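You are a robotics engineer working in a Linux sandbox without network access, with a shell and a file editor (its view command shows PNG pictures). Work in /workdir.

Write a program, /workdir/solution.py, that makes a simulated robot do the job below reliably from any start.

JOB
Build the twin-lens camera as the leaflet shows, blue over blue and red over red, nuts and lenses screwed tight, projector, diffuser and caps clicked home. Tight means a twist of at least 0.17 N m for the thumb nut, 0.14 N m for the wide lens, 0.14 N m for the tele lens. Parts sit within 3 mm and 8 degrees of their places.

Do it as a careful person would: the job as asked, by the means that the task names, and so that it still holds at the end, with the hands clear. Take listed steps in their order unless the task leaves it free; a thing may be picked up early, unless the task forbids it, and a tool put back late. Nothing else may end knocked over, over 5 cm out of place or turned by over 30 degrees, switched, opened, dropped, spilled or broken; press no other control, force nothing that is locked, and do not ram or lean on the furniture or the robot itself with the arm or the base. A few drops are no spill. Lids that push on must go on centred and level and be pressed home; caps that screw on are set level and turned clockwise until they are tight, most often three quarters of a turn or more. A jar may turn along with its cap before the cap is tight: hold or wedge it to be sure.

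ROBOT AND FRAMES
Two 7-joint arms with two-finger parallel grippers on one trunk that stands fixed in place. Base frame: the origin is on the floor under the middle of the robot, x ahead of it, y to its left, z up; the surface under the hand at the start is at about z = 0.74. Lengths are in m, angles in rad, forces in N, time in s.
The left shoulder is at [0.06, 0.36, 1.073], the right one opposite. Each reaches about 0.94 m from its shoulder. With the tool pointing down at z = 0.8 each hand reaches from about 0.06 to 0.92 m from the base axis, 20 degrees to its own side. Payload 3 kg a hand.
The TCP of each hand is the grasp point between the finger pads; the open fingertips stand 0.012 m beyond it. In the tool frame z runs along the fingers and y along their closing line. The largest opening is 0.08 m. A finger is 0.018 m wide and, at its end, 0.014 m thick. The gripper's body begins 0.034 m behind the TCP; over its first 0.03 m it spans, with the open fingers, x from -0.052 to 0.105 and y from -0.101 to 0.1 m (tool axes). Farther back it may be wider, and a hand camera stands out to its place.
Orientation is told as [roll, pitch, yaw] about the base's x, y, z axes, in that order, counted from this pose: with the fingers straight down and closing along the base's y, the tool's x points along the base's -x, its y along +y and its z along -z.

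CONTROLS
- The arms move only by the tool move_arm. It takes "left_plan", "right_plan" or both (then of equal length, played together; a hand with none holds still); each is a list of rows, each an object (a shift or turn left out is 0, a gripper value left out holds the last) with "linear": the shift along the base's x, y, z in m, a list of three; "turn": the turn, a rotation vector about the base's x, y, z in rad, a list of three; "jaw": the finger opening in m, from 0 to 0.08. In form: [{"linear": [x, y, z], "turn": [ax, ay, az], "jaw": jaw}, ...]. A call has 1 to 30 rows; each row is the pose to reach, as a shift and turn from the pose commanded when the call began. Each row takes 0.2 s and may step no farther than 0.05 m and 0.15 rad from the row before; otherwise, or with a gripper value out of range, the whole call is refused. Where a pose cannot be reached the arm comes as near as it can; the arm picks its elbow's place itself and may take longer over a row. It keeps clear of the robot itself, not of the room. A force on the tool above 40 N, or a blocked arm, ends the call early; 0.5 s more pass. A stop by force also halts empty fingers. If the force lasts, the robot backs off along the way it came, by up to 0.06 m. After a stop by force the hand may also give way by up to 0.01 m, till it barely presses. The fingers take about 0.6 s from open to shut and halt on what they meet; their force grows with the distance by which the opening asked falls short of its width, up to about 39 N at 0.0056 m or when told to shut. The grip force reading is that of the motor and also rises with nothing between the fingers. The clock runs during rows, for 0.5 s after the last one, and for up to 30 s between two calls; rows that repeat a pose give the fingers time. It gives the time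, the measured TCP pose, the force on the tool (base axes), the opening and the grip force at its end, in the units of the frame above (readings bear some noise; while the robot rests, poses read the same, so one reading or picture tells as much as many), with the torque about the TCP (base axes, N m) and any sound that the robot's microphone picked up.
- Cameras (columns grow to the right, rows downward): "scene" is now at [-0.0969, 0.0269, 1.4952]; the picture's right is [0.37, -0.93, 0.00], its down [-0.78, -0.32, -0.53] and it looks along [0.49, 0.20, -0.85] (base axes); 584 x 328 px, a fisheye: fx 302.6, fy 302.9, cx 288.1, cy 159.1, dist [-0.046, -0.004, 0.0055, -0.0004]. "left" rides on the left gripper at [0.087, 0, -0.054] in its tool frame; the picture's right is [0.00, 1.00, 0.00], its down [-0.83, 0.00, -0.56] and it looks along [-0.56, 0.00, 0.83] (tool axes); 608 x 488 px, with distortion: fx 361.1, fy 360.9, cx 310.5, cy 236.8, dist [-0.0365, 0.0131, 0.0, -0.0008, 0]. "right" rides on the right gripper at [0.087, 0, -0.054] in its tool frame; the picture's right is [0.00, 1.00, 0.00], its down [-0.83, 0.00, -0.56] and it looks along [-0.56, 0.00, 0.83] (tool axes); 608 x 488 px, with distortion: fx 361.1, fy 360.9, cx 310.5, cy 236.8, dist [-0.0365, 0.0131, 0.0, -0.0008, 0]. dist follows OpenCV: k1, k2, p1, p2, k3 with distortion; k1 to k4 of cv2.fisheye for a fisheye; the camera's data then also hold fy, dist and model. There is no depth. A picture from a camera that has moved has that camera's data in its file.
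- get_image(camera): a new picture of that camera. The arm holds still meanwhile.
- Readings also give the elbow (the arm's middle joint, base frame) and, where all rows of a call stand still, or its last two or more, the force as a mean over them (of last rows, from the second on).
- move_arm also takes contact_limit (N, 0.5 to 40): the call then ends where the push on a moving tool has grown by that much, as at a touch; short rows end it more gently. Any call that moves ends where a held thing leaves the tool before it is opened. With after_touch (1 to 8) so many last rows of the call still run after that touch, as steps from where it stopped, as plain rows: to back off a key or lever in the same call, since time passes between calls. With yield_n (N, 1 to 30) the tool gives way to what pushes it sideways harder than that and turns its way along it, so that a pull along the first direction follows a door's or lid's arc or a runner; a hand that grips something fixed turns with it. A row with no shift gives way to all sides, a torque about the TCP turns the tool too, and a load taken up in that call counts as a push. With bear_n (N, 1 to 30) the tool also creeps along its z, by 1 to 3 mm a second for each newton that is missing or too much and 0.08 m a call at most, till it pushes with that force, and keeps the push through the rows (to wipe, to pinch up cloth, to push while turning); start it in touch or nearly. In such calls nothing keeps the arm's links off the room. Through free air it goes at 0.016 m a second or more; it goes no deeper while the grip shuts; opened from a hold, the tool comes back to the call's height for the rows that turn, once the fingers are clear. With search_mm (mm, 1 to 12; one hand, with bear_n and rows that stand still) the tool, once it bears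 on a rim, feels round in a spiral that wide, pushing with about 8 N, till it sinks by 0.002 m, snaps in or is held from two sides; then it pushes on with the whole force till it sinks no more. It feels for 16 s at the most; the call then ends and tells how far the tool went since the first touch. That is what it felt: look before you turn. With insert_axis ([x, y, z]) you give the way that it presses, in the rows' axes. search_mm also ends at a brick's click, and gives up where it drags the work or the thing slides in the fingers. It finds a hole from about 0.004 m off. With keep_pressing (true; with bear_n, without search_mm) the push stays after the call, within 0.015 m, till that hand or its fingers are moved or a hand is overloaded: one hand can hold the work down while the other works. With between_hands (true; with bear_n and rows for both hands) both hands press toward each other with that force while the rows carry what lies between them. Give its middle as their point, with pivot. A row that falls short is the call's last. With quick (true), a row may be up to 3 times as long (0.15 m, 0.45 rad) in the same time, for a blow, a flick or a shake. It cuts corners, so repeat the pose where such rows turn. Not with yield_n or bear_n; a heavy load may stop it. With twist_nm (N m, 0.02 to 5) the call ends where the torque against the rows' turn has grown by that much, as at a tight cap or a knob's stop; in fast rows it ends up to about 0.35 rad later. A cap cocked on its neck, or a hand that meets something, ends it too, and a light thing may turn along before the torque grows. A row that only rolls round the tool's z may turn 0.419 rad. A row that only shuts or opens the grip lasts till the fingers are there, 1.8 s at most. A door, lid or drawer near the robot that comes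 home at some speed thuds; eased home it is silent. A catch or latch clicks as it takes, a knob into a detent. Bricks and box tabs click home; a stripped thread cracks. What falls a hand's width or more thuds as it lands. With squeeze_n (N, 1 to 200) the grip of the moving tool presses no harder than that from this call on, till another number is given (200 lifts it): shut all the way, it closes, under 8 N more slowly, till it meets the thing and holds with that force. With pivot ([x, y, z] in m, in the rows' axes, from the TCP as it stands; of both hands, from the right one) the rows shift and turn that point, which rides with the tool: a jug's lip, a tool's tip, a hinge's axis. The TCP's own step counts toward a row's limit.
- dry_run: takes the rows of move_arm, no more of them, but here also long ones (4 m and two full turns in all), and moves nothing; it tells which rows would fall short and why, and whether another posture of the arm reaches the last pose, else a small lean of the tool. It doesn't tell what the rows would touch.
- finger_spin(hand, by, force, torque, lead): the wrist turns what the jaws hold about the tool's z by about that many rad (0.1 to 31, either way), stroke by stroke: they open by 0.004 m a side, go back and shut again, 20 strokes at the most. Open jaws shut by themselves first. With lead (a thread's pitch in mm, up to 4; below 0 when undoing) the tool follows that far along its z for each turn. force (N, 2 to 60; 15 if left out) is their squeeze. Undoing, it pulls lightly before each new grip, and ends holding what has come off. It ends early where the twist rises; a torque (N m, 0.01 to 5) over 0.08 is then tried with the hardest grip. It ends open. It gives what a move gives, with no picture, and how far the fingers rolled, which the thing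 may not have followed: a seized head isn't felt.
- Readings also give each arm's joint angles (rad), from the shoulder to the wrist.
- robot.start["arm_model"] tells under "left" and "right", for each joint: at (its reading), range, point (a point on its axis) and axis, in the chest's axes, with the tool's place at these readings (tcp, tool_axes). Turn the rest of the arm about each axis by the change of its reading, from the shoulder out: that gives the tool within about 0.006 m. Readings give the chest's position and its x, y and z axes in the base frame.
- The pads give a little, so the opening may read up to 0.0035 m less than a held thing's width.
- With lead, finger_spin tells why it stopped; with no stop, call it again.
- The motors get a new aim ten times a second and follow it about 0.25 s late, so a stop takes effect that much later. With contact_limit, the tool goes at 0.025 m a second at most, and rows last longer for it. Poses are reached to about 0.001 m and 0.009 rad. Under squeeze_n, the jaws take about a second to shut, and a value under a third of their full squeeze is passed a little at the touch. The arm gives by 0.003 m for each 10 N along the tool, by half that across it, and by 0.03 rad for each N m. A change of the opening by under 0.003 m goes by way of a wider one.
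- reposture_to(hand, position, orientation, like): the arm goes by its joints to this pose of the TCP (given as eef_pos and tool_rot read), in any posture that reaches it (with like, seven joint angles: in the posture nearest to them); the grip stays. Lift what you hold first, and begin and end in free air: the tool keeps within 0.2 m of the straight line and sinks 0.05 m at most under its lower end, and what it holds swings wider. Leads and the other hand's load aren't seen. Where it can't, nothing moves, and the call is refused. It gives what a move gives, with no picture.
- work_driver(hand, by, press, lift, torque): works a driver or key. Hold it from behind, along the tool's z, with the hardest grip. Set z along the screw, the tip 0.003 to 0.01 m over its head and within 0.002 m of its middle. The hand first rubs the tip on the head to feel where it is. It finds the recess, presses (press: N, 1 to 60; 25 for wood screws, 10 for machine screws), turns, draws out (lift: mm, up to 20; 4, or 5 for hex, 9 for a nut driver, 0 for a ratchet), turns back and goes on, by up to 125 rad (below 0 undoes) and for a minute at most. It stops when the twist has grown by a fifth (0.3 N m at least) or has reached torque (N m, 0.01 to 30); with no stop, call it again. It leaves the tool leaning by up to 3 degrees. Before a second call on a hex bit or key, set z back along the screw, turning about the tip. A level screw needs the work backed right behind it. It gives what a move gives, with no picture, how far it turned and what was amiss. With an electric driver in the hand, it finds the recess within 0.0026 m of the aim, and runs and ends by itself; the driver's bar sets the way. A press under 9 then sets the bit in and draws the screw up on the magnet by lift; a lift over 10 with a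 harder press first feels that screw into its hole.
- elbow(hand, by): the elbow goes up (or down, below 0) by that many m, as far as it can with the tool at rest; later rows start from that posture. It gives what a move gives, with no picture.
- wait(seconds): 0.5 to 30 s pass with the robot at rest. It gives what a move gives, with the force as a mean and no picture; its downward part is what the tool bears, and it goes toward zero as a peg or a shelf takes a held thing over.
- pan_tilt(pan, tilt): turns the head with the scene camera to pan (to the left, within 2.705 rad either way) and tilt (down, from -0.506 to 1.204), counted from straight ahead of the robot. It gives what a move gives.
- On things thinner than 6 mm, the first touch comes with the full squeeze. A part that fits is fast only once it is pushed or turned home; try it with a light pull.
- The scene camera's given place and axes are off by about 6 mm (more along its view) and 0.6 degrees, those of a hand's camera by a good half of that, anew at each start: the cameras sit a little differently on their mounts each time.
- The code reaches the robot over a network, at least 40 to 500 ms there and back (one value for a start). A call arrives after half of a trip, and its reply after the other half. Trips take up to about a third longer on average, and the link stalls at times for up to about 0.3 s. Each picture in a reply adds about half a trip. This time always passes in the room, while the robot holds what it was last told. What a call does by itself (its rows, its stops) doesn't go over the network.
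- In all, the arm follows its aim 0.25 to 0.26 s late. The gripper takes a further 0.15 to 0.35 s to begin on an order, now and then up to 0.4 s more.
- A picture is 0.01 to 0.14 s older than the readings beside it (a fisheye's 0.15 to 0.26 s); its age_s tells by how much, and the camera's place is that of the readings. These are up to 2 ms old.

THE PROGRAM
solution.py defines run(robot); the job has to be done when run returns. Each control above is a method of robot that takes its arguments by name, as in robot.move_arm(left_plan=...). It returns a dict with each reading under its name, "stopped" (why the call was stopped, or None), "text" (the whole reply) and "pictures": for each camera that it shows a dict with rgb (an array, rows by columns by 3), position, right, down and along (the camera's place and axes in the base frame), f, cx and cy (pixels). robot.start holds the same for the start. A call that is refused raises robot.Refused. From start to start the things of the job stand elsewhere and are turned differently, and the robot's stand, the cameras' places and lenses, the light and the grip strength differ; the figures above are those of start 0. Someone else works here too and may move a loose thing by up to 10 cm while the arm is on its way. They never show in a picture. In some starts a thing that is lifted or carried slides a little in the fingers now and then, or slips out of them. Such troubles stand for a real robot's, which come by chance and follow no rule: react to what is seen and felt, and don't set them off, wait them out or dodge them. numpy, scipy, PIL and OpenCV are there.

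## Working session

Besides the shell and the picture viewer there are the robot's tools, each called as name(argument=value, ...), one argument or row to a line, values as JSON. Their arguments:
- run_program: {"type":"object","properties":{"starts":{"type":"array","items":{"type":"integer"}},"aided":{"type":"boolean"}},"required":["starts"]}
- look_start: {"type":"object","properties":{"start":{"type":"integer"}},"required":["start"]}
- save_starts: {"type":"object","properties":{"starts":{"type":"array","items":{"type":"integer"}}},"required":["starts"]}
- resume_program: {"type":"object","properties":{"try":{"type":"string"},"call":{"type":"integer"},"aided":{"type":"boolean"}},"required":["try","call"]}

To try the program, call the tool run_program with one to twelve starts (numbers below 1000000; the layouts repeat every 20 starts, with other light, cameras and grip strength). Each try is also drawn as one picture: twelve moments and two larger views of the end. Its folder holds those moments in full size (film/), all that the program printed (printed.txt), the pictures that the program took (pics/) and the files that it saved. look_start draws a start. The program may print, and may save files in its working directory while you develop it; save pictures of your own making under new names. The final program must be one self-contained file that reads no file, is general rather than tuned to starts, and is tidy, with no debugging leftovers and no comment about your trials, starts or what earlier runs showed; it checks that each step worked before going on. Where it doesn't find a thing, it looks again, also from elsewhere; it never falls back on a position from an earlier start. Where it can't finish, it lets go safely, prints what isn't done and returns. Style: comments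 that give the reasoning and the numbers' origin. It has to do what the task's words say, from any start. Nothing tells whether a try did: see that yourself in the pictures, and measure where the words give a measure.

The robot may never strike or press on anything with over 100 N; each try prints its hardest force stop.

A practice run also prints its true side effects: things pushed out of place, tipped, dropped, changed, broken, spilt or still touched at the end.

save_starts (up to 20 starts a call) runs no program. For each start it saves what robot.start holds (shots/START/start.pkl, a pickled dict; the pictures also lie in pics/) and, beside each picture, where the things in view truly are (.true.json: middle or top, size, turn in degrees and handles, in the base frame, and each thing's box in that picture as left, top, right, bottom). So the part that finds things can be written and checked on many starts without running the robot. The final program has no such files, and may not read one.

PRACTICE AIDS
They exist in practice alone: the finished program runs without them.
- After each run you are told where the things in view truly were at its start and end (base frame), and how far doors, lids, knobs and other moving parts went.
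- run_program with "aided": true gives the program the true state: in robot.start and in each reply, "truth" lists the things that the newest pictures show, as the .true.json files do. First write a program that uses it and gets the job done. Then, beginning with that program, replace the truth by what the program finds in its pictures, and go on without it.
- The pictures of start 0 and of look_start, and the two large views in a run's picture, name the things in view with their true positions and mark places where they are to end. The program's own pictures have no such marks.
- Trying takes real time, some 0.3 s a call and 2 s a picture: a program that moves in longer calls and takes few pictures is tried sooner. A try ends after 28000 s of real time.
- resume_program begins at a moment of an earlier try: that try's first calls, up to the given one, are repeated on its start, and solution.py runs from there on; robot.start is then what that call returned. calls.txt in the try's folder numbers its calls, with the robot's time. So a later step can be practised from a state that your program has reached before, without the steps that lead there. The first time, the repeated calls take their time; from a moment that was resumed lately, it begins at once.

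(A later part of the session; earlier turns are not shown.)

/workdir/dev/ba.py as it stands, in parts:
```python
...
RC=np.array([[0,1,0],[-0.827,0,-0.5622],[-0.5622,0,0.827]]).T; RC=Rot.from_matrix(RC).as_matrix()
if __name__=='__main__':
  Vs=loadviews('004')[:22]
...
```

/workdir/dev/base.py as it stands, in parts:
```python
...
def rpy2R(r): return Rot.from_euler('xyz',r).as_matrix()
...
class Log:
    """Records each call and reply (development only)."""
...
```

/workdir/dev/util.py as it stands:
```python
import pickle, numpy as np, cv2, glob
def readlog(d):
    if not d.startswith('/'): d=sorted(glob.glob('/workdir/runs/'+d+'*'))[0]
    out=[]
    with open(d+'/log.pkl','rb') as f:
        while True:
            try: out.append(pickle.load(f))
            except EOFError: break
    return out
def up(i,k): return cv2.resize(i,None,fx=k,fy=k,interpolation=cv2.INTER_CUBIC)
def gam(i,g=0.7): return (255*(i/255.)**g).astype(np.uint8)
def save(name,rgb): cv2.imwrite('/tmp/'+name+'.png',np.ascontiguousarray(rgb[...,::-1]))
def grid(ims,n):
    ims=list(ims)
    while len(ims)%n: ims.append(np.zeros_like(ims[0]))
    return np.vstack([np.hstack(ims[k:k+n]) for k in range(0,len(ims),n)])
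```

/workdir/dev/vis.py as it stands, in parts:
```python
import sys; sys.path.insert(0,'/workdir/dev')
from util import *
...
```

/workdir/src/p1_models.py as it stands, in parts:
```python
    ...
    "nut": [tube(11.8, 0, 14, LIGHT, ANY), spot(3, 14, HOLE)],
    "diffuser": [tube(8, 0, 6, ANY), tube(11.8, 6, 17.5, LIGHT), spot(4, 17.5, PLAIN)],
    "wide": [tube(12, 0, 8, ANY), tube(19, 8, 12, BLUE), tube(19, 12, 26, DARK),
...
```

View /tmp/all3.png

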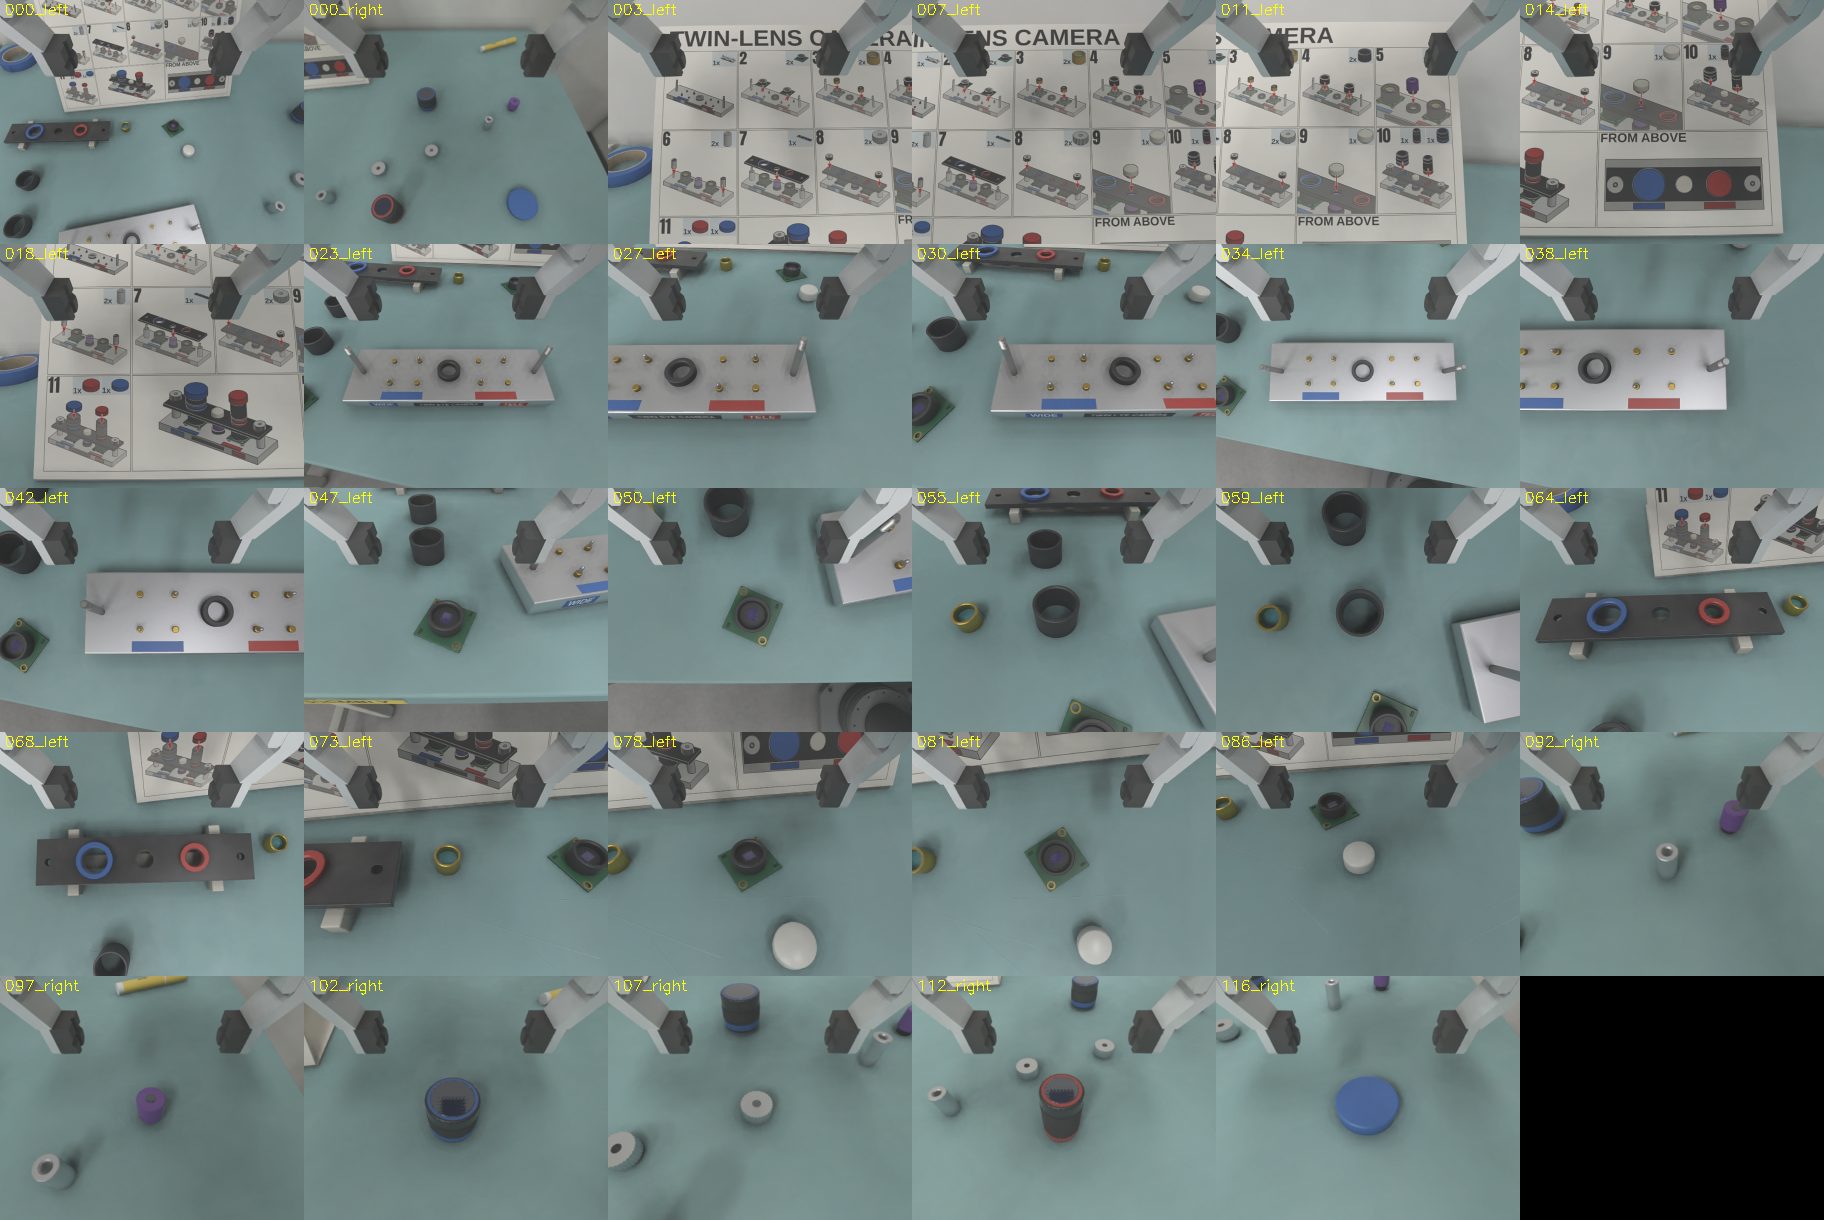

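```bash
cd /workdir && cat > dev/truth.py <<'E'
import sys; sys.path.insert(0,'/workdir/dev')
from util import *
import json
def alltruth(lay):
    d=glob.glob('/workdir/runs/00[67]_start%d'%(100+lay))[0]
    T=[]
    lists=[e.get('truth') or [] for n,name,k,e in readlog(d)]
    for f in glob.glob('/workdir/shots/%d/pics/*.true.json'%lay): lists.append(json.load(open(f))['things'])
    for L in lists[::-1]:
        for t in L:
            if not any(u['name']==t['name'] and np.hypot(*(np.array(u['centre'])-t['centre'])[:2])<0.005 for u in T): T.append(t)
    return T
if __name__=='__main__':
    for lay in range(20):
        T=alltruth(lay)
        b=[t for t in T if t['name']=='camera base'][0]
        dl=[np.hypot(t['centre'][0]-.06,t['centre'][1]-.36) for t in T]
        dr=[np.hypot(t['centre'][0]-.06,t['centre'][1]+.36) for t in T]
        print(lay,len(T),b['centre'],b['yaw'],'left',np.round(sorted(dl)[-5:],2),'right base',round(dr[T.index(b)],2), set(t['name'] for t in T)-{'camera base','sensor board','filter cell','light baffle','spacer','front plate','thumb nut','dot projector','diffuser','wide lens','tele lens','lens cap'})
E
python3 dev/truth.py; python3 - <<'E'
import sys; sys.path.insert(0,'/workdir/dev')
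from util import *
L=readlog('005')
print(L[0][3]['text'])
E
```

```text
0 17 [0.451, 0.345, 0.771] -79.0 left [0.67 0.71 0.76 0.79 0.87] right base 0.81 set()
1 17 [0.57, 0.047, 0.771] -92.0 left [0.73 0.76 0.8  0.9  0.94] right base 0.65 set()
2 17 [0.484, 0.246, 0.771] -105.0 left [0.61 0.64 0.65 0.7  0.73] right base 0.74 set()
3 18 [0.595, 0.089, 0.771] -86.0 left [0.76 0.83 0.86 0.9  1.  ] right base 0.7 set()
4 18 [0.545, 0.241, 0.771] -88.0 left [0.64 0.67 0.77 0.85 0.88] right base 0.77 set()
5 18 [0.533, 0.24, 0.771] -172.0 left [0.65 0.66 0.7  0.71 0.77] right base 0.76 set()
6 17 [0.602, 0.13, 0.771] -96.0 left [0.69 0.72 0.74 0.75 0.89] right base 0.73 set()
7 17 [0.562, 0.229, 0.771] 1.0 left [0.59 0.61 0.63 0.68 0.81] right base 0.77 set()
8 20 [0.545, 0.045, 0.771] -97.0 left [0.82 0.83 0.88 0.95 0.95] right base 0.63 {'leaflet', 'plate rest'}
9 18 [0.492, -0.064, 0.771] -75.0 left [0.75 0.77 0.8  0.81 0.81] right base 0.52 set()
10 19 [0.665, 0.17, 0.771] -90.0 left [0.77 0.77 0.8  0.83 0.92] right base 0.8 {'plate rest'}
11 18 [0.457, 0.176, 0.771] 80.0 left [0.63 0.67 0.7  0.74 0.88] right base 0.67 set()
12 18 [0.41, 0.07, 0.771] -103.0 left [0.73 0.8  0.81 0.84 0.91] right base 0.55 set()
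13 18 [0.476, 0.178, 0.771] -89.0 left [0.63 0.65 0.74 0.79 0.81] right base 0.68 set()
14 18 [0.5, 0.179, 0.771] -172.0 left [0.66 0.67 0.67 0.72 0.83] right base 0.7 set()
15 17 [0.515, 0.12, 0.771] -90.0 left [0.62 0.68 0.75 0.78 0.88] right base 0.66 set()
16 18 [0.584, 0.017, 0.771] 28.0 left [0.82 0.82 0.83 0.91 0.94] right base 0.65 set()
17 16 [0.516, 0.207, 0.771] -96.0 left [0.59 0.62 0.62 0.63 0.71] right base 0.73 set()
18 18 [0.539, 0.203, 0.771] -94.0 left [0.65 0.65 0.67 0.68 0.76] right base 0.74 set()
19 19 [0.668, 0.202, 0.771] -174.0 left [0.69 0.7  0.77 0.82 0.89] right base 0.83 {'plate rest'}
time_s: 1.6
left_eef_pos: [0.4997, 0.3011, 0.8678]
left_tool_rot: [0.0, 0.0, 0.0]
left_ft_force: [-0.4, -0.1, 0.3]
left_moment: [0.04, -0.03, 0.03]
left_opening: 0.0801
left_grasp_force: 0.2
left_joint angles: [0.021, 0.087, 0.11, 2.588, -0.023, 0.466, 0.15]
left_elbow: [0.1673, 0.3505, 1.3816]
right_eef_pos: [0.5194, -0.1011, 0.995]
right_tool_rot: [0.0, 0.0, 0.001]
right_ft_force: [0.4, -0.3, 0.1]
right_moment: [0.0, 0.03, 0.0]
right_opening: 0.0803
right_grasp_force: 0.0
right_joint angles: [0.436, 0.031, 0.077, 2.239, -0.003, 0.871, 0.515]
right_elbow: [0.1416, -0.3143, 1.3884]
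left joints allow a turn about the tool's z of: [3.84, -1.92]
chest position: [-0.0001, -0.0, 1.073]
chest axes: [[1.0, 0.0, 0.0002], [0.0, 1.0, 0.0], [-0.0002, 0.0, 1.0]]
head pan, tilt: [0.382, 1.009]
```

```bash
cd /workdir && python3 - <<'E'
import sys; sys.path.insert(0,'/workdir/dev')
from truth import *
for lay in (2,18,5):
    print(lay)
    for t in sorted(alltruth(lay),key=lambda t:t['name']): print('  ',t['name'],t['centre'],t['size'],t['yaw'])
E
```

```text
2
   camera base [0.484, 0.246, 0.771] [0.226, 0.072, 0.063] -105.0
   diffuser [0.664, -0.052, 0.749] [0.024, 0.024, 0.018] 13.0
   dot projector [0.385, -0.051, 0.753] [0.022, 0.022, 0.027] -178.0
   filter cell [0.599, 0.23, 0.747] [0.02, 0.02, 0.014] 171.0
   filter cell [0.467, 0.547, 0.747] [0.02, 0.02, 0.014] 57.0
   front plate [0.614, 0.527, 0.759] [0.222, 0.048, 0.01] -71.0
   lens cap [0.322, -0.098, 0.746] [0.046, 0.046, 0.012] 119.0
   light baffle [0.336, 0.528, 0.751] [0.034, 0.033, 0.023] 57.0
   light baffle [0.506, 0.63, 0.751] [0.034, 0.033, 0.023] -47.0
   sensor board [0.443, 0.43, 0.747] [0.038, 0.038, 0.014] 73.0
   sensor board [0.412, 0.071, 0.747] [0.038, 0.038, 0.014] 9.0
   spacer [0.465, -0.205, 0.755] [0.016, 0.015, 0.03] 1.0
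   spacer [0.654, 0.106, 0.755] [0.016, 0.015, 0.03] 145.0
   tele lens [0.349, 0.065, 0.77] [0.031, 0.031, 0.06] -7.0
   thumb nut [0.655, 0.215, 0.747] [0.024, 0.024, 0.014] -151.0
   thumb nut [0.498, 0.053, 0.747] [0.024, 0.024, 0.014] 60.0
   wide lens [0.498, -0.111, 0.76] [0.04, 0.04, 0.04] 101.0
18
   camera base [0.539, 0.203, 0.771] [0.226, 0.072, 0.063] -94.0
   diffuser [0.457, 0.232, 0.749] [0.024, 0.024, 0.018] -66.0
   dot projector [0.494, -0.119, 0.753] [0.022, 0.022, 0.027] -67.0
   filter cell [0.442, 0.286, 0.747] [0.02, 0.02, 0.014] 167.0
   filter cell [0.647, 0.296, 0.747] [0.02, 0.02, 0.014] -17.0
   front plate [0.596, 0.532, 0.759] [0.222, 0.048, 0.01] -115.0
   lens cap [0.336, 0.054, 0.746] [0.046, 0.046, 0.012] 124.0
   lens cap [0.701, -0.046, 0.746] [0.037, 0.037, 0.012] 121.0
   light baffle [0.483, 0.415, 0.751] [0.034, 0.033, 0.023] 138.0
   light baffle [0.409, 0.478, 0.751] [0.034, 0.033, 0.023] -75.0
   sensor board [0.384, 0.341, 0.747] [0.038, 0.038, 0.014] 41.0
   sensor board [0.367, 0.145, 0.747] [0.038, 0.038, 0.014] 134.0
   spacer [0.581, 0.029, 0.755] [0.016, 0.015, 0.03] 154.0
   spacer [0.702, 0.176, 0.755] [0.016, 0.015, 0.03] -136.0
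   tele lens [0.475, 0.044, 0.77] [0.031, 0.031, 0.06] 8.0
   thumb nut [0.441, 0.116, 0.747] [0.024, 0.024, 0.014] -1.0
   thumb nut [0.607, -0.042, 0.747] [0.024, 0.024, 0.014] -27.0
   wide lens [0.661, 0.122, 0.76] [0.04, 0.04, 0.04] -178.0
5
   camera base [0.533, 0.24, 0.771] [0.226, 0.072, 0.063] -172.0
   diffuser [0.452, -0.166, 0.749] [0.024, 0.024, 0.018] -22.0
   dot projector [0.631, 0.042, 0.753] [0.022, 0.022, 0.027] -142.0
   filter cell [0.453, 0.48, 0.747] [0.02, 0.02, 0.014] 35.0
   filter cell [0.512, 0.631, 0.747] [0.02, 0.02, 0.014] -33.0
   front plate [0.64, 0.535, 0.759] [0.222, 0.048, 0.01] -73.0
   lens cap [0.689, 0.034, 0.746] [0.046, 0.046, 0.012] 6.0
   lens cap [0.467, 0.138, 0.746] [0.037, 0.037, 0.012] -14.0
   light baffle [0.447, 0.381, 0.751] [0.034, 0.033, 0.023] -33.0
   light baffle [0.54, 0.565, 0.751] [0.034, 0.033, 0.023] -65.0
   sensor board [0.628, 0.372, 0.747] [0.038, 0.038, 0.014] -64.0
   sensor board [0.592, 0.12, 0.747] [0.038, 0.038, 0.014] -105.0
   spacer [0.573, 0.043, 0.755] [0.016, 0.015, 0.03] -165.0
   spacer [0.618, -0.173, 0.755] [0.016, 0.015, 0.03] 72.0
   tele lens [0.747, 0.205, 0.77] [0.031, 0.031, 0.06] -122.0
   thumb nut [0.43, 0.053, 0.747] [0.024, 0.024, 0.014] 6.0
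   thumb nut [0.484, -0.117, 0.747] [0.024, 0.024, 0.014] -37.0
   wide lens [0.553, 0.37, 0.76] [0.04, 0.04, 0.04] -84.0
```

```bash
cd /workdir && cat > dev/mech.py <<'E'
MM=.001
def rz(a): return Rot.from_rotvec([0,0,a]).as_matrix()
class A:
    def __init__(s,r,h): s.r=r; s.h=h; s.last=r.start
    @property
    def p(s): return np.array(s.last[s.h+'_eef_pos'])
    @property
    def R(s): return rpy2R(s.last[s.h+'_tool_rot'])
    @property
    def yaw(s): return s.last[s.h+'_tool_rot'][2]
    def rows(s,rows,**k):
        s.last=s.r.move_arm(**{s.h+'_plan':rows},**k); return s.last
    def go(s,p,yaw=None,jaw=None,step=0.045,R=None,**k):
        d=np.array(p)-s.p
        if R is None: R=rz(s.yaw if yaw is None else yaw)
        w=Rot.from_matrix(R@s.R.T).as_rotvec()
        n=int(max(1,np.ceil(np.linalg.norm(d)/step),np.ceil(np.linalg.norm(w)/0.14)))
        r=s.rows([dict(linear=list(d*(i+1)/n),turn=list(w*(i+1)/n),**({} if jaw is None else {'jaw':jaw})) for i in range(n)],**k)
        return r
    def settle(s,p,yaw,tol=.0005):
        for i in range(6):
            if np.hypot(*(s.p-p)[:2])<tol and abs(s.p[2]-p[2])<.0015: break
            s.go(p,yaw)
    def say(s,tag):
        t=s.last['text'].split('\n')
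        extra=[l for l in t if not l.startswith(('time_s','left_','right_','chest','head','left joints','right joints','truth'))]
        print(f"[{s.r.n}] t={s.last['time_s']}",tag,np.round(s.p*1000,1),s.last[s.h+'_tool_rot'],'F',s.last[s.h+'_ft_force'],'M',s.last[s.h+'_moment'],'o',s.last[s.h+'_opening'],s.last[s.h+'_grasp_force'],extra,{k:v for k,v in s.last.items() if 'sound' in k})
BY=np.radians(-94); BP=np.array([0.539,0.203,0.758])
def B(x,y,z): return BP+rz(BY)@np.array([x,y,z])*MM
def pick(a,x,y,z,yaw,w,force=15):
    a.go([a.p[0],a.p[1],max(a.p[2],0.88)]); a.go([x,y,0.88],yaw,jaw=min(.08,w+0.016))
    a.go([x,y,z+.035],yaw); a.settle(np.array([x,y,z+.035]),yaw,.001)
    a.go([x,y,z],yaw,step=.012); a.settle(np.array([x,y,z]),yaw,.0004)
    off=np.array([x,y,0])-a.p*[1,1,0]; tool=rz(yaw)
    a.rows([{'jaw':0}],squeeze_n=force); a.say('grip')
    a.r.get_image(camera=a.h)
    h=a.p[2]; a.go(a.p+[0,0,.03],step=.015); a.go([x,y,0.88])
    return h
def down(a,p,yaw,depth,lim=3):
    a.go([a.p[0],a.p[1],max(a.p[2],p[2]+depth+.03)]); a.go([p[0],p[1],a.p[2]],yaw)
    a.go(p+[0,0,depth+.005],yaw); a.settle(p+[0,0,depth+.005],yaw,.0004)
    a.r.get_image(camera=a.h)
    a.go(p-[0,0,.003],yaw,step=max(.002,(depth+.008)/28),contact_limit=lim); a.say('touch, short by %.1f'%((a.p[2]-p[2])*1000))
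def search(a,p,f=8,mm=4):
    a.rows([{}]*2,bear_n=f,search_mm=mm); a.say('search, short by %.1f'%((a.p[2]-p[2])*1000))
def bear(a,p,f,n=8):
    a.rows([{}]*n,bear_n=f); a.say('bear %g, short by %.1f'%(f,(a.p[2]-p[2])*1000))
def release(a,w):
    a.rows([{'jaw':w+.008}]); a.go(a.p+[0,0,.03],step=.015); a.r.get_image(camera=a.h); a.say('off')
def put(a,name,x,y,yaw,w,tip,target,depth,force=15,pyaw=BY):
    print('==',name)
    h=pick(a,x,y,0.74+tip*MM+.012,yaw,w*MM,force)-0.74
    p=target+[0,0,h]
    down(a,p,pyaw,depth*MM)
    if a.p[2]-p[2]>.002: search(a,p)
    return p
def run(robot):
    robot=Log(robot); a=A(robot,'left'); b=A(robot,'right')
    b.go([.32,-.36,1.05]); a.last=b.last
    d=np.radians
    p=put(a,'board',0.384,0.341,d(41-180),26.4,4,B(-50,0,3),8); bear(a,p,5); release(a,.0264)
    p=put(a,'board',0.367,0.145,d(134-180),26.4,4,B(50,0,3),8); bear(a,p,5); release(a,.0264)
    p=put(a,'filter',0.442,0.286,BY+1.57,19,8,B(-50,0,7),10); bear(a,p,5); release(a,.019)
    p=put(a,'filter',0.647,0.296,BY,19,8,B(50,0,7),10); bear(a,p,5); release(a,.019)
    p=put(a,'baffle',0.483,0.415,BY,33.3,12,B(-50,0,5),20); bear(a,p,5); release(a,.0333)
    p=put(a,'baffle',0.409,0.478,BY,33.3,12,B(50,0,5),20); bear(a,p,5); release(a,.0333)
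    p=put(a,'projector',0.494,-0.119,BY,21.4,13,B(0,0,0),8,force=39)
    for f in (5,10,15,20,25): bear(a,p,f,5)
    release(a,.0214)
    p=put(a,'spacer',0.581,0.029,BY,15.2,15,B(-98,0,0),45); bear(a,p,5); release(a,.0152)
    p=put(a,'spacer',0.702,0.176,BY,15.2,15,B(98,0,0),45); bear(a,p,5); release(a,.0152)
    a.go(a.p+[0,0,.1]); a.go(B(0,0,150)+[-.03,0,0],0,jaw=.08); robot.get_image(camera='left')
E
cat dev/base.py dev/mech.py > solution.py
```

```text
(no output)
```

run_program(
  starts=[118],
  aided=true,
)

```text
start 118: the program ran to its end; ended at 339 s after 253 calls; force stops 1, the hardest at 40 N; side effects: none; picture: runs/008_start118/film.png
truly, at the start (base frame, m): camera base middle [0.539, 0.203, 0.771], turned -94.0 degrees; sensor board middle [0.384, 0.341, 0.747], turned 41.0 degrees; filter cell middle [0.442, 0.286, 0.747], turned 167.0 degrees; light baffle middle [0.483, 0.415, 0.751], turned 138.0 degrees; spacer middle [0.581, 0.029, 0.755], turned 154.0 degrees; sensor board middle [0.367, 0.145, 0.747], turned 134.0 degrees; filter cell middle [0.647, 0.296, 0.747], turned -17.0 degrees; light baffle middle [0.409, 0.478, 0.751], turned -75.0 degrees; spacer middle [0.702, 0.176, 0.755], turned -136.0 degrees; front plate middle [0.596, 0.532, 0.759], turned -115.0 degrees; thumb nut middle [0.441, 0.116, 0.747], turned -1.0 degrees; thumb nut middle [0.607, -0.042, 0.747], turned -27.0 degrees; dot projector middle [0.494, -0.119, 0.753], turned -67.0 degrees; diffuser middle [0.457, 0.232, 0.749], turned -66.0 degrees; wide lens middle [0.661, 0.122, 0.76], turned -178.0 degrees; lens cap middle [0.336, 0.054, 0.746], turned 124.0 degrees
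truly, at the end (base frame, m): camera base middle [0.535, 0.204, 0.771], turned -95.0 degrees; sensor board middle [0.54, 0.254, 0.769], turned 85.0 degrees; filter cell middle [0.54, 0.255, 0.778], turned 79.0 degrees; light baffle middle [0.484, 0.416, 0.751], turned 137.0 degrees; spacer middle [0.543, 0.302, 0.773], turned 157.0 degrees; sensor board middle [0.531, 0.155, 0.769], turned 85.0 degrees; filter cell middle [0.532, 0.155, 0.778], turned -15.0 degrees; light baffle middle [0.536, 0.156, 0.782], turned -71.0 degrees; spacer middle [0.527, 0.107, 0.773], turned -130.0 degrees; front plate middle [0.596, 0.532, 0.759], turned -115.0 degrees; thumb nut middle [0.441, 0.116, 0.747], turned -1.0 degrees; thumb nut middle [0.607, -0.042, 0.747], turned -27.0 degrees; dot projector middle [0.535, 0.204, 0.773], turned -65.0 degrees; diffuser middle [0.457, 0.232, 0.749], turned -66.0 degrees; wide lens middle [0.661, 0.122, 0.76], turned -178.0 degrees; lens cap middle [0.336, 0.054, 0.746], turned 124.0 degrees
r 25, short by 0.1 [535.2 204.1 783.4] [0.0, 0.0, -1.644] F [-8.0, 2.2, 23.5] M [0.08, 0.08, -0.03] o 0.0208 41.7 [] {}
[197] t=264.8 off [534.5 205.3 803.9] [0.002, 0.0, -1.646] F [-0.2, -1.0, 0.6] M [0.01, -0.01, 0.0] o 0.0299 0.1 [] {}
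== spacer
[203] t=273.0 grip [580.9  28.7 766.7] [0.002, 0.002, -1.641] F [0.2, 0.1, 0.8] M [0.04, 0.01, -0.02] o 0.0151 13.2 [] {}
[217] t=285.5 touch, short by 44.6 [545.7 301.5 829.3] [-0.005, -0.003, -1.635] F [-0.3, 0.1, 0.3] M [0.01, -0.02, 0.01] o 0.0151 12.5 ["stopped in row 5 (left hand): the force on the tool changed by as much as was asked; the commanded pose now lies on the row's line, as far along as the tool got"] {}
[218] t=291.9 search, short by -0.3 [543.1 301.1 784.4] [0.0, -0.004, -1.637] F [0.7, -0.3, 0.4] M [-0.03, 0.0, 0.0] o 0.015 12.6 ['the left tool went since the first touch: [-0.0023, -0.0004, -0.0448]', 'stopped in row 2 (left hand): it sank and bears again, or is held from two sides; the commanded pose is now the measured one'] {}
[219] t=294.1 bear 5, short by -0.4 [543.3 301.  784.3] [0.0, -0.005, -1.637] F [-2.1, 0.9, 5.1] M [0.0, 0.02, 0.01] o 0.015 12.6 [] {}
[222] t=297.4 off [542.9 302.1 813.5] [0.0, -0.004, -1.637] F [-0.1, -1.0, -0.5] M [0.03, -0.01, -0.02] o 0.023 0.1 [] {}
== spacer
[233] t=310.4 grip [702.  175.8 766.7] [-0.002, -0.002, -1.646] F [-0.5, 0.2, 0.1] M [-0.01, -0.01, -0.01] o 0.0152 12.5 ['stops so far: 1, the hardest at 40 N'] {}
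[245] t=320.5 touch, short by 45.2 [531.3 105.  829.9] [0.002, 0.003, -1.646] F [0.3, -0.6, 0.6] M [0.01, -0.01, 0.02] o 0.0152 12.8 ['stops so far: 1, the hardest at 40 N', "stopped in row 4 (left hand): the force on the tool changed by as much as was asked; the commanded pose now lies on the row's line, as far along as the tool got"] {}
[246] t=330.0 search, short by -1.1 [527.  106.3 783.6] [0.001, -0.007, -1.642] F [0.0, -1.2, 0.3] M [0.0, -0.02, 0.02] o 0.0149 12.6 ['the left tool went since the first touch: [-0.0049, 0.0021, -0.0457]', 'stops so far: 1, the hardest at 40 N', 'stopped in row 2 (left hand): it sank and bears again, or is held from two sides; the commanded pose is now the measured one'] {}
[247] t=332.2 bear 5, short by -1.2 [527.2 106.3 783.5] [0.001, -0.009, -1.642] F [-0.1, 0.4, 4.7] M [-0.03, 0.03, 0.02] o 0.0149 12.4 ['stops so far: 1, the hardest at 40 N'] {}
[250] t=334.9 off [527.  106.2 811.6] [-0.003, -0.002, -1.644] F [0.0, -1.2, -1.1] M [-0.03, 0.0, 0.0] o 0.0228 0.0 ['stops so far: 1, the hardest at 40 N'] {}
```

```bash
cd /workdir && cut -c1-330 runs/008_start118/printed.txt | sed -e 's/the commanded pose.*//' -e 's/stopped in row//' | head -52
```

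```text
== board
[9] t=14.7 grip [384.  340.9 756.8] [0.005, 0.002, -2.419] F [-1.7, 0.2, 0.1] M [0.01, 0.01, 0.01] o 0.0265 12.1 [] {}
[21] t=26.3 touch, short by 0.9 [542.9 252.7 778.7] [-0.004, -0.003, -1.636] F [-0.7, 0.2, -0.3] M [0.03, -0.01, -0.01] o 0.0265 12.4 [" 8 (left hand): the force on the tool changed by as much as was asked; 
[22] t=28.5 bear 5, short by 0.8 [542.9 252.7 778.6] [-0.004, -0.003, -1.636] F [-2.4, -0.3, 5.6] M [0.02, 0.0, 0.0] o 0.0265 12.5 [] {}
[25] t=31.7 off [542.7 251.7 807.7] [0.003, 0.002, -1.636] F [0.2, -0.2, -0.3] M [0.0, 0.01, -0.04] o 0.0345 0.1 [] {}
== board
[36] t=45.3 grip [367.3 145.2 756.3] [0.0, 0.002, -0.801] F [0.3, 0.2, -0.8] M [0.01, -0.02, 0.0] o 0.0264 12.6 [] {}
[50] t=58.3 touch, short by 4.9 [535.9 153.3 782.2] [0.002, -0.005, -1.639] F [0.2, 0.3, -0.6] M [0.0, 0.0, 0.02] o 0.0264 12.4 [" 6 (left hand): the force on the tool changed by as much as was asked; 
[51] t=68.7 search, short by -1.0 [534.6 153.8 776.3] [0.002, -0.002, -1.646] F [-0.9, -0.5, 1.5] M [0.01, 0.07, 0.01] o 0.0264 13.0 ['the left tool went since the first touch: [-0.0015, 0.0004, -0.002]', ' 2 (left hand): it sank and bears again, or is held from two sides; 
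[52] t=70.8 bear 5, short by -1.0 [534.7 153.8 776.3] [0.0, -0.002, -1.646] F [-1.9, -0.1, 4.7] M [0.02, 0.04, 0.02] o 0.0264 13.2 [] {}
[55] t=73.6 off [534.8 154.1 804.7] [0.002, -0.002, -1.646] F [0.5, 0.2, 0.2] M [0.04, 0.0, -0.01] o 0.0347 0.1 [] {}
== filter
[64] t=85.0 grip [441.9 285.8 760.6] [0.0, 0.005, -0.072] F [-0.1, 0.1, 0.4] M [0.05, 0.0, 0.0] o 0.0188 12.5 [] {}
[73] t=94.7 touch, short by 10.9 [542.5 254.1 796.5] [0.007, 0.0, -1.642] F [1.0, -0.2, 0.0] M [0.02, 0.0, -0.01] o 0.0188 12.3 [" 5 (left hand): the force on the tool changed by as much as was asked; 
[74] t=100.7 search, short by 3.7 [541.3 254.8 789.3] [0.007, -0.004, -1.636] F [-0.5, 0.3, 0.8] M [-0.03, 0.02, -0.02] o 0.0191 13.6 ['the left tool went since the first touch: [-0.0008, 0.0019, -0.006]', ' 2 (left hand): it sank and bears again, or is held from two sides; 
[75] t=102.8 bear 5, short by 3.6 [541.7 254.7 789.2] [0.009, -0.004, -1.636] F [-0.9, -0.2, 5.7] M [-0.05, 0.04, -0.06] o 0.0191 13.2 [] {}
[78] t=106.3 off [541.  255.1 818.7] [0.004, 0.001, -1.635] F [-0.5, 0.0, 0.2] M [-0.01, -0.02, 0.0] o 0.0265 0.0 [] {}
== filter
[84] t=113.6 grip [646.6 297.1 759. ] [-0.003, -0.002, -1.642] F [0.1, -0.6, 0.3] M [0.03, 0.02, 0.02] o 0.0192 11.8 [] {}
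[96] t=123.8 touch, short by 10.1 [535.5 152.9 794.1] [0.004, -0.004, -1.634] F [-0.6, 1.2, -0.4] M [0.02, 0.02, 0.02] o 0.0192 12.4 [" 4 (left hand): the force on the tool changed by as much as was asked; 
[97] t=133.6 search, short by 4.5 [530.7 155.9 788.5] [0.002, -0.004, -1.632] F [0.6, -0.3, 0.5] M [0.04, -0.02, 0.01] o 0.0192 12.0 ['the left tool went since the first touch: [-0.0053, 0.0029, -0.0054]', ' 2 (left hand): it sank and bears again, or is held from two sides; 
[98] t=135.8 bear 5, short by 4.4 [530.8 155.6 788.4] [0.002, -0.004, -1.632] F [-1.3, 0.6, 4.3] M [0.05, 0.0, 0.06] o 0.0192 12.0 [] {}
[101] t=138.3 off [531.  155.9 815.5] [0.0, -0.002, -1.632] F [-0.2, 0.7, -0.3] M [0.0, 0.0, 0.02] o 0.0272 0.0 [] {}
== baffle
[114] t=151.8 grip [482.8 414.8 763.4] [0.0, 0.0, -1.639] F [0.7, -0.3, 0.0] M [-0.01, 0.01, 0.0] o 0.0325 12.9 [] {}
[125] t=164.5 touch, short by 10.8 [542.4 252.6 797.2] [-0.002, -0.003, -1.644] F [0.0, 0.3, 0.2] M [-0.01, -0.03, -0.03] o 0.0 0.0 [" 9 (left hand): the force on the tool changed by as much as was asked; 
[126] t=181.6 search, short by 10.7 [543.1 252.6 797.1] [-0.002, -0.002, -1.632] F [-2.3, 0.9, 9.3] M [0.07, 0.01, -0.03] o 0.0 0.0 ['the left tool went since the first touch: [0.0006, 0.0004, 0.0]'] {}
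[127] t=183.8 bear 5, short by 10.7 [543.  252.6 797.1] [-0.002, -0.002, -1.639] F [-1.6, 0.1, 6.7] M [0.03, 0.03, 0.01] o 0.0 0.0 [] {}
[130] t=187.0 off [541.1 252.1 825.2] [-0.002, -0.002, -1.641] F [-0.1, 0.6, 0.4] M [0.01, -0.02, 0.01] o 0.0411 0.0 [] {}
== baffle
[144] t=203.2 grip [409.  477.8 763.5] [0.0, 0.001, -1.641] F [0.8, 0.3, -0.7] M [0.02, -0.01, 0.04] o 0.033 12.2 [] {}
[158] t=217.9 touch, short by 21.0 [535.6 153.7 807.5] [-0.005, -0.005, -1.639] F [0.1, -1.0, 0.1] M [-0.01, -0.01, 0.01] o 0.0325 12.3 [" 4 (left hand): the force on the tool changed by as much as was asked; 
[159] t=220.2 search, short by 12.9 [536.5 154.5 799.4] [-0.01, -0.007, -1.639] F [-0.1, 0.4, 1.3] M [-0.01, 0.0, 0.01] o 0.0324 12.2 ['the left tool went since the first touch: [0.001, 0.0012, -0.0068]', ' 2 (left hand): it sank and bears again, or is held from two sides; 
[160] t=222.4 bear 5, short by 12.7 [536.6 154.3 799.2] [-0.01, -0.007, -1.639] F [-0.8, 0.6, 4.9] M [0.01, 0.05, 0.01] o 0.0324 12.0 [] {}
[163] t=225.2 off [536.3 154.3 825.7] [-0.003, 0.0, -1.641] F [0.6, -0.6, 0.3] M [0.02, 0.02, 0.0] o 0.0416 0.0 [] {}
== projector
[175] t=237.4 grip [ 493.1 -118.7  765.3] [-0.003, -0.004, -1.639] F [-1.1, -0.2, 0.2] M [0.0, 0.0, -0.02] o 0.0207 42.0 [] {}
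[188] t=249.2 touch, short by 7.7 [538.2 202.2 791. ] [-0.003, -0.004, -1.644] F [0.2, 0.0, 0.5] M [-0.01, 0.03, -0.04] o 0.0207 42.1 [" 5 (left hand): the force on the tool changed by as much as was asked; 
[189] t=254.0 search, short by 0.7 [535.  204.2 784. ] [-0.001, 0.002, -1.644] F [0.0, -1.4, -1.0] M [0.11, -0.09, 0.01] o 0.0203 42.2 ['the left tool went since the first touch: [-0.0033, 0.0021, -0.0068]', 'heard: snap', ' 2 (left hand): it sank and bears again, or is held from two sides; 
[190] t=255.6 bear 5, short by 0.7 [535.  204.2 784. ] [-0.001, 0.0, -1.644] F [-0.7, -0.1, 3.8] M [0.03, -0.03, -0.05] o 0.0203 42.5 [] {}
[191] t=257.1 bear 10, short by 0.6 [535.  204.2 783.9] [0.0, 0.0, -1.644] F [-2.8, -0.1, 9.2] M [0.03, 0.03, -0.03] o 0.0203 42.1 [] {}
[192] t=258.7 bear 15, short by 0.1 [535.1 204.1 783.4] [0.0, 0.0, -1.644] F [-5.6, 0.7, 15.9] M [0.08, 0.03, -0.04] o 0.0208 41.3 [] {}
[193] t=260.3 bear 20, short by 0.1 [535.1 204.1 783.4] [0.0, 0.0, -1.644] F [-7.5, 1.3, 19.9] M [0.07, 0.08, -0.06] o 0.0208 42.0 [] {}
[194] t=261.8 bear 25, short by 0.1 [535.2 204.1 783.4] [0.0, 0.0, -1.644] F [-8.0, 2.2, 23.5] M [0.08, 0.08, -0.03] o 0.0208 41.7 [] {}
[197] t=264.8 off [534.5 205.3 803.9] [0.002, 0.0, -1.646] F [-0.2, -1.0, 0.6] M [0.01, -0.01, 0.0] o 0.0299 0.1 [] {}
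== spacer
[203] t=273.0 grip [580.9  28.7 766.7] [0.002, 0.002, -1.641] F [0.2, 0.1, 0.8] M [0.04, 0.01, -0.02] o 0.0151 13.2 [] {}
[217] t=285.5 touch, short by 44.6 [545.7 301.5 829.3] [-0.005, -0.003, -1.635] F [-0.3, 0.1, 0.3] M [0.01, -0.02, 0.01] o 0.0151 12.5 [" 5 (left hand): the force on the tool changed by as much as was asked; 
[218] t=291.9 search, short by -0.3 [543.1 301.1 784.4] [0.0, -0.004, -1.637] F [0.7, -0.3, 0.4] M [-0.03, 0.0, 0.0] o 0.015 12.6 ['the left tool went since the first touch: [-0.0023, -0.0004, -0.0448]', ' 2 (left hand): it sank and bears again, or is held from two sides; 
[219] t=294.1 bear 5, short by -0.4 [543.3 301.  784.3] [0.0, -0.005, -1.637] F [-2.1, 0.9, 5.1] M [0.0, 0.02, 0.01] o 0.015 12.6 [] {}
[222] t=297.4 off [542.9 302.1 813.5] [0.0, -0.004, -1.637] F [-0.1, -1.0, -0.5] M [0.03, -0.01, -0.02] o 0.023 0.1 [] {}
== spacer
```

View /workdir/runs/008_start118/film.png

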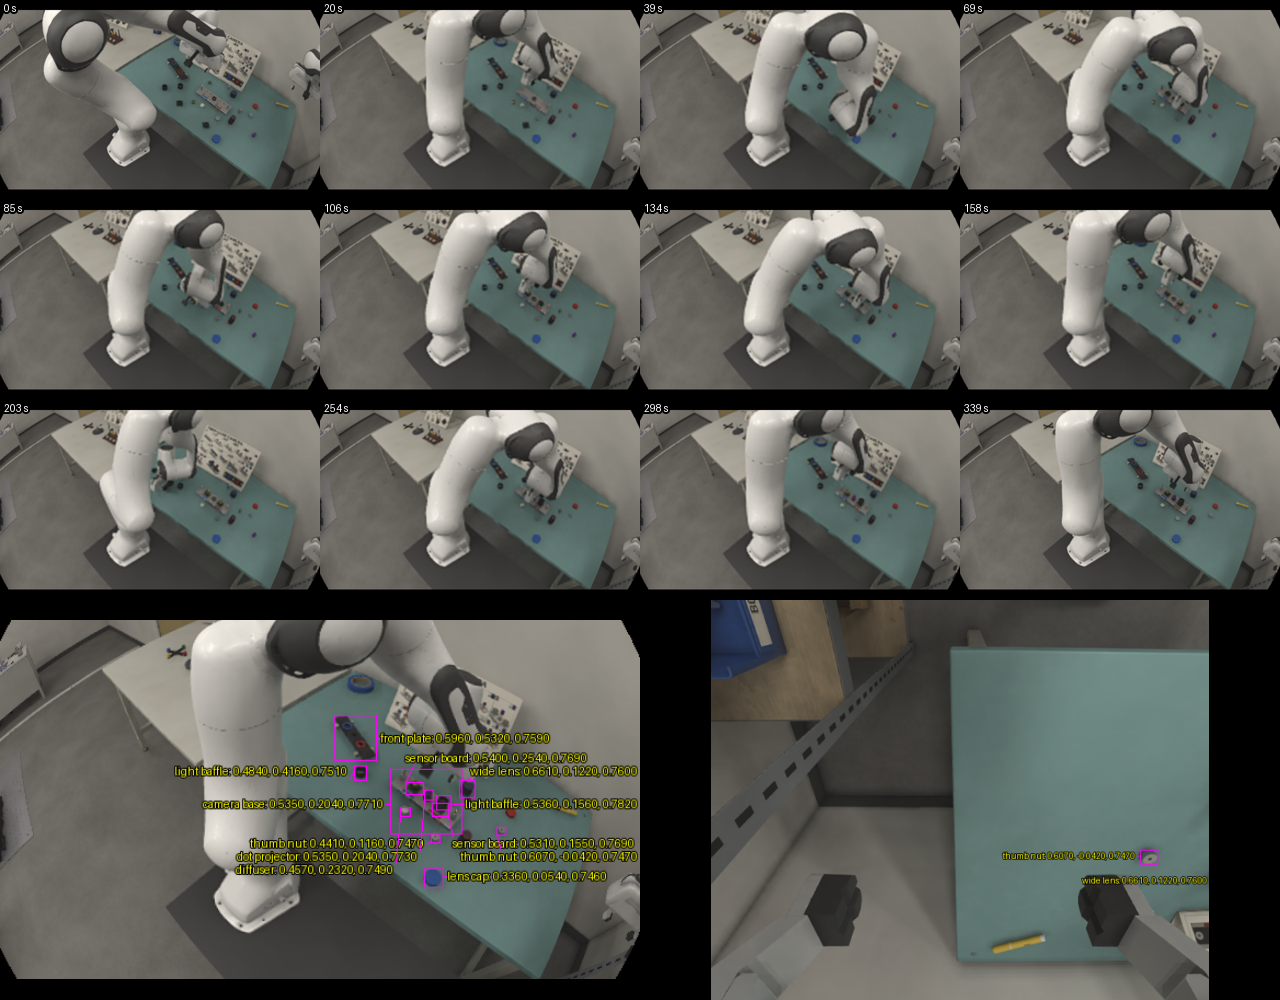

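```bash
cd /workdir && python3 -c "
import sys; sys.path.insert(0,'dev')
from util import *
L=readlog('008')
ims=[]
for n,name,k,e in L:
    if name=='get_image':
        i=e['pictures']['left']['rgb'][::-1,::-1][:300,130:470]
        ims.append(cv2.putText(np.ascontiguousarray(gam(i,0.75)),str(n),(4,14),0,0.5,(255,255,0)))
    if e.get('stopped') and 'limit' in e['stopped']: print(n,e['stopped'],e['left_eef_pos'],k)
save('a',grid(ims,6))
"
```

```text
225 stopped in row 2 (left hand): the force on the tool passed its limit at 40 N (the readings are from after the stop); the commanded pose is now the measured one [0.7025, 0.1723, 0.8197] {'left_plan': [{'linear': [np.float64(-0.0027000000000000357), np.float64(-0.0024500000000000077), np.float64(-0.03899999999999998)], 'turn': [np.float64(0.0013889949264089734), np.float64(-0.0016033373527302977), np.float64(0.0016974990197897919)]}, {'linear': [np.float64(-0.005400000000000071), np.float64(-0.0049000000000000155), np.float64(-0.07799999999999996)], 'turn': [np.float64(0.0027779898528179467), np.float64(-0.0032066747054605954), np.float64(0.0033949980395795837)]}]}
```

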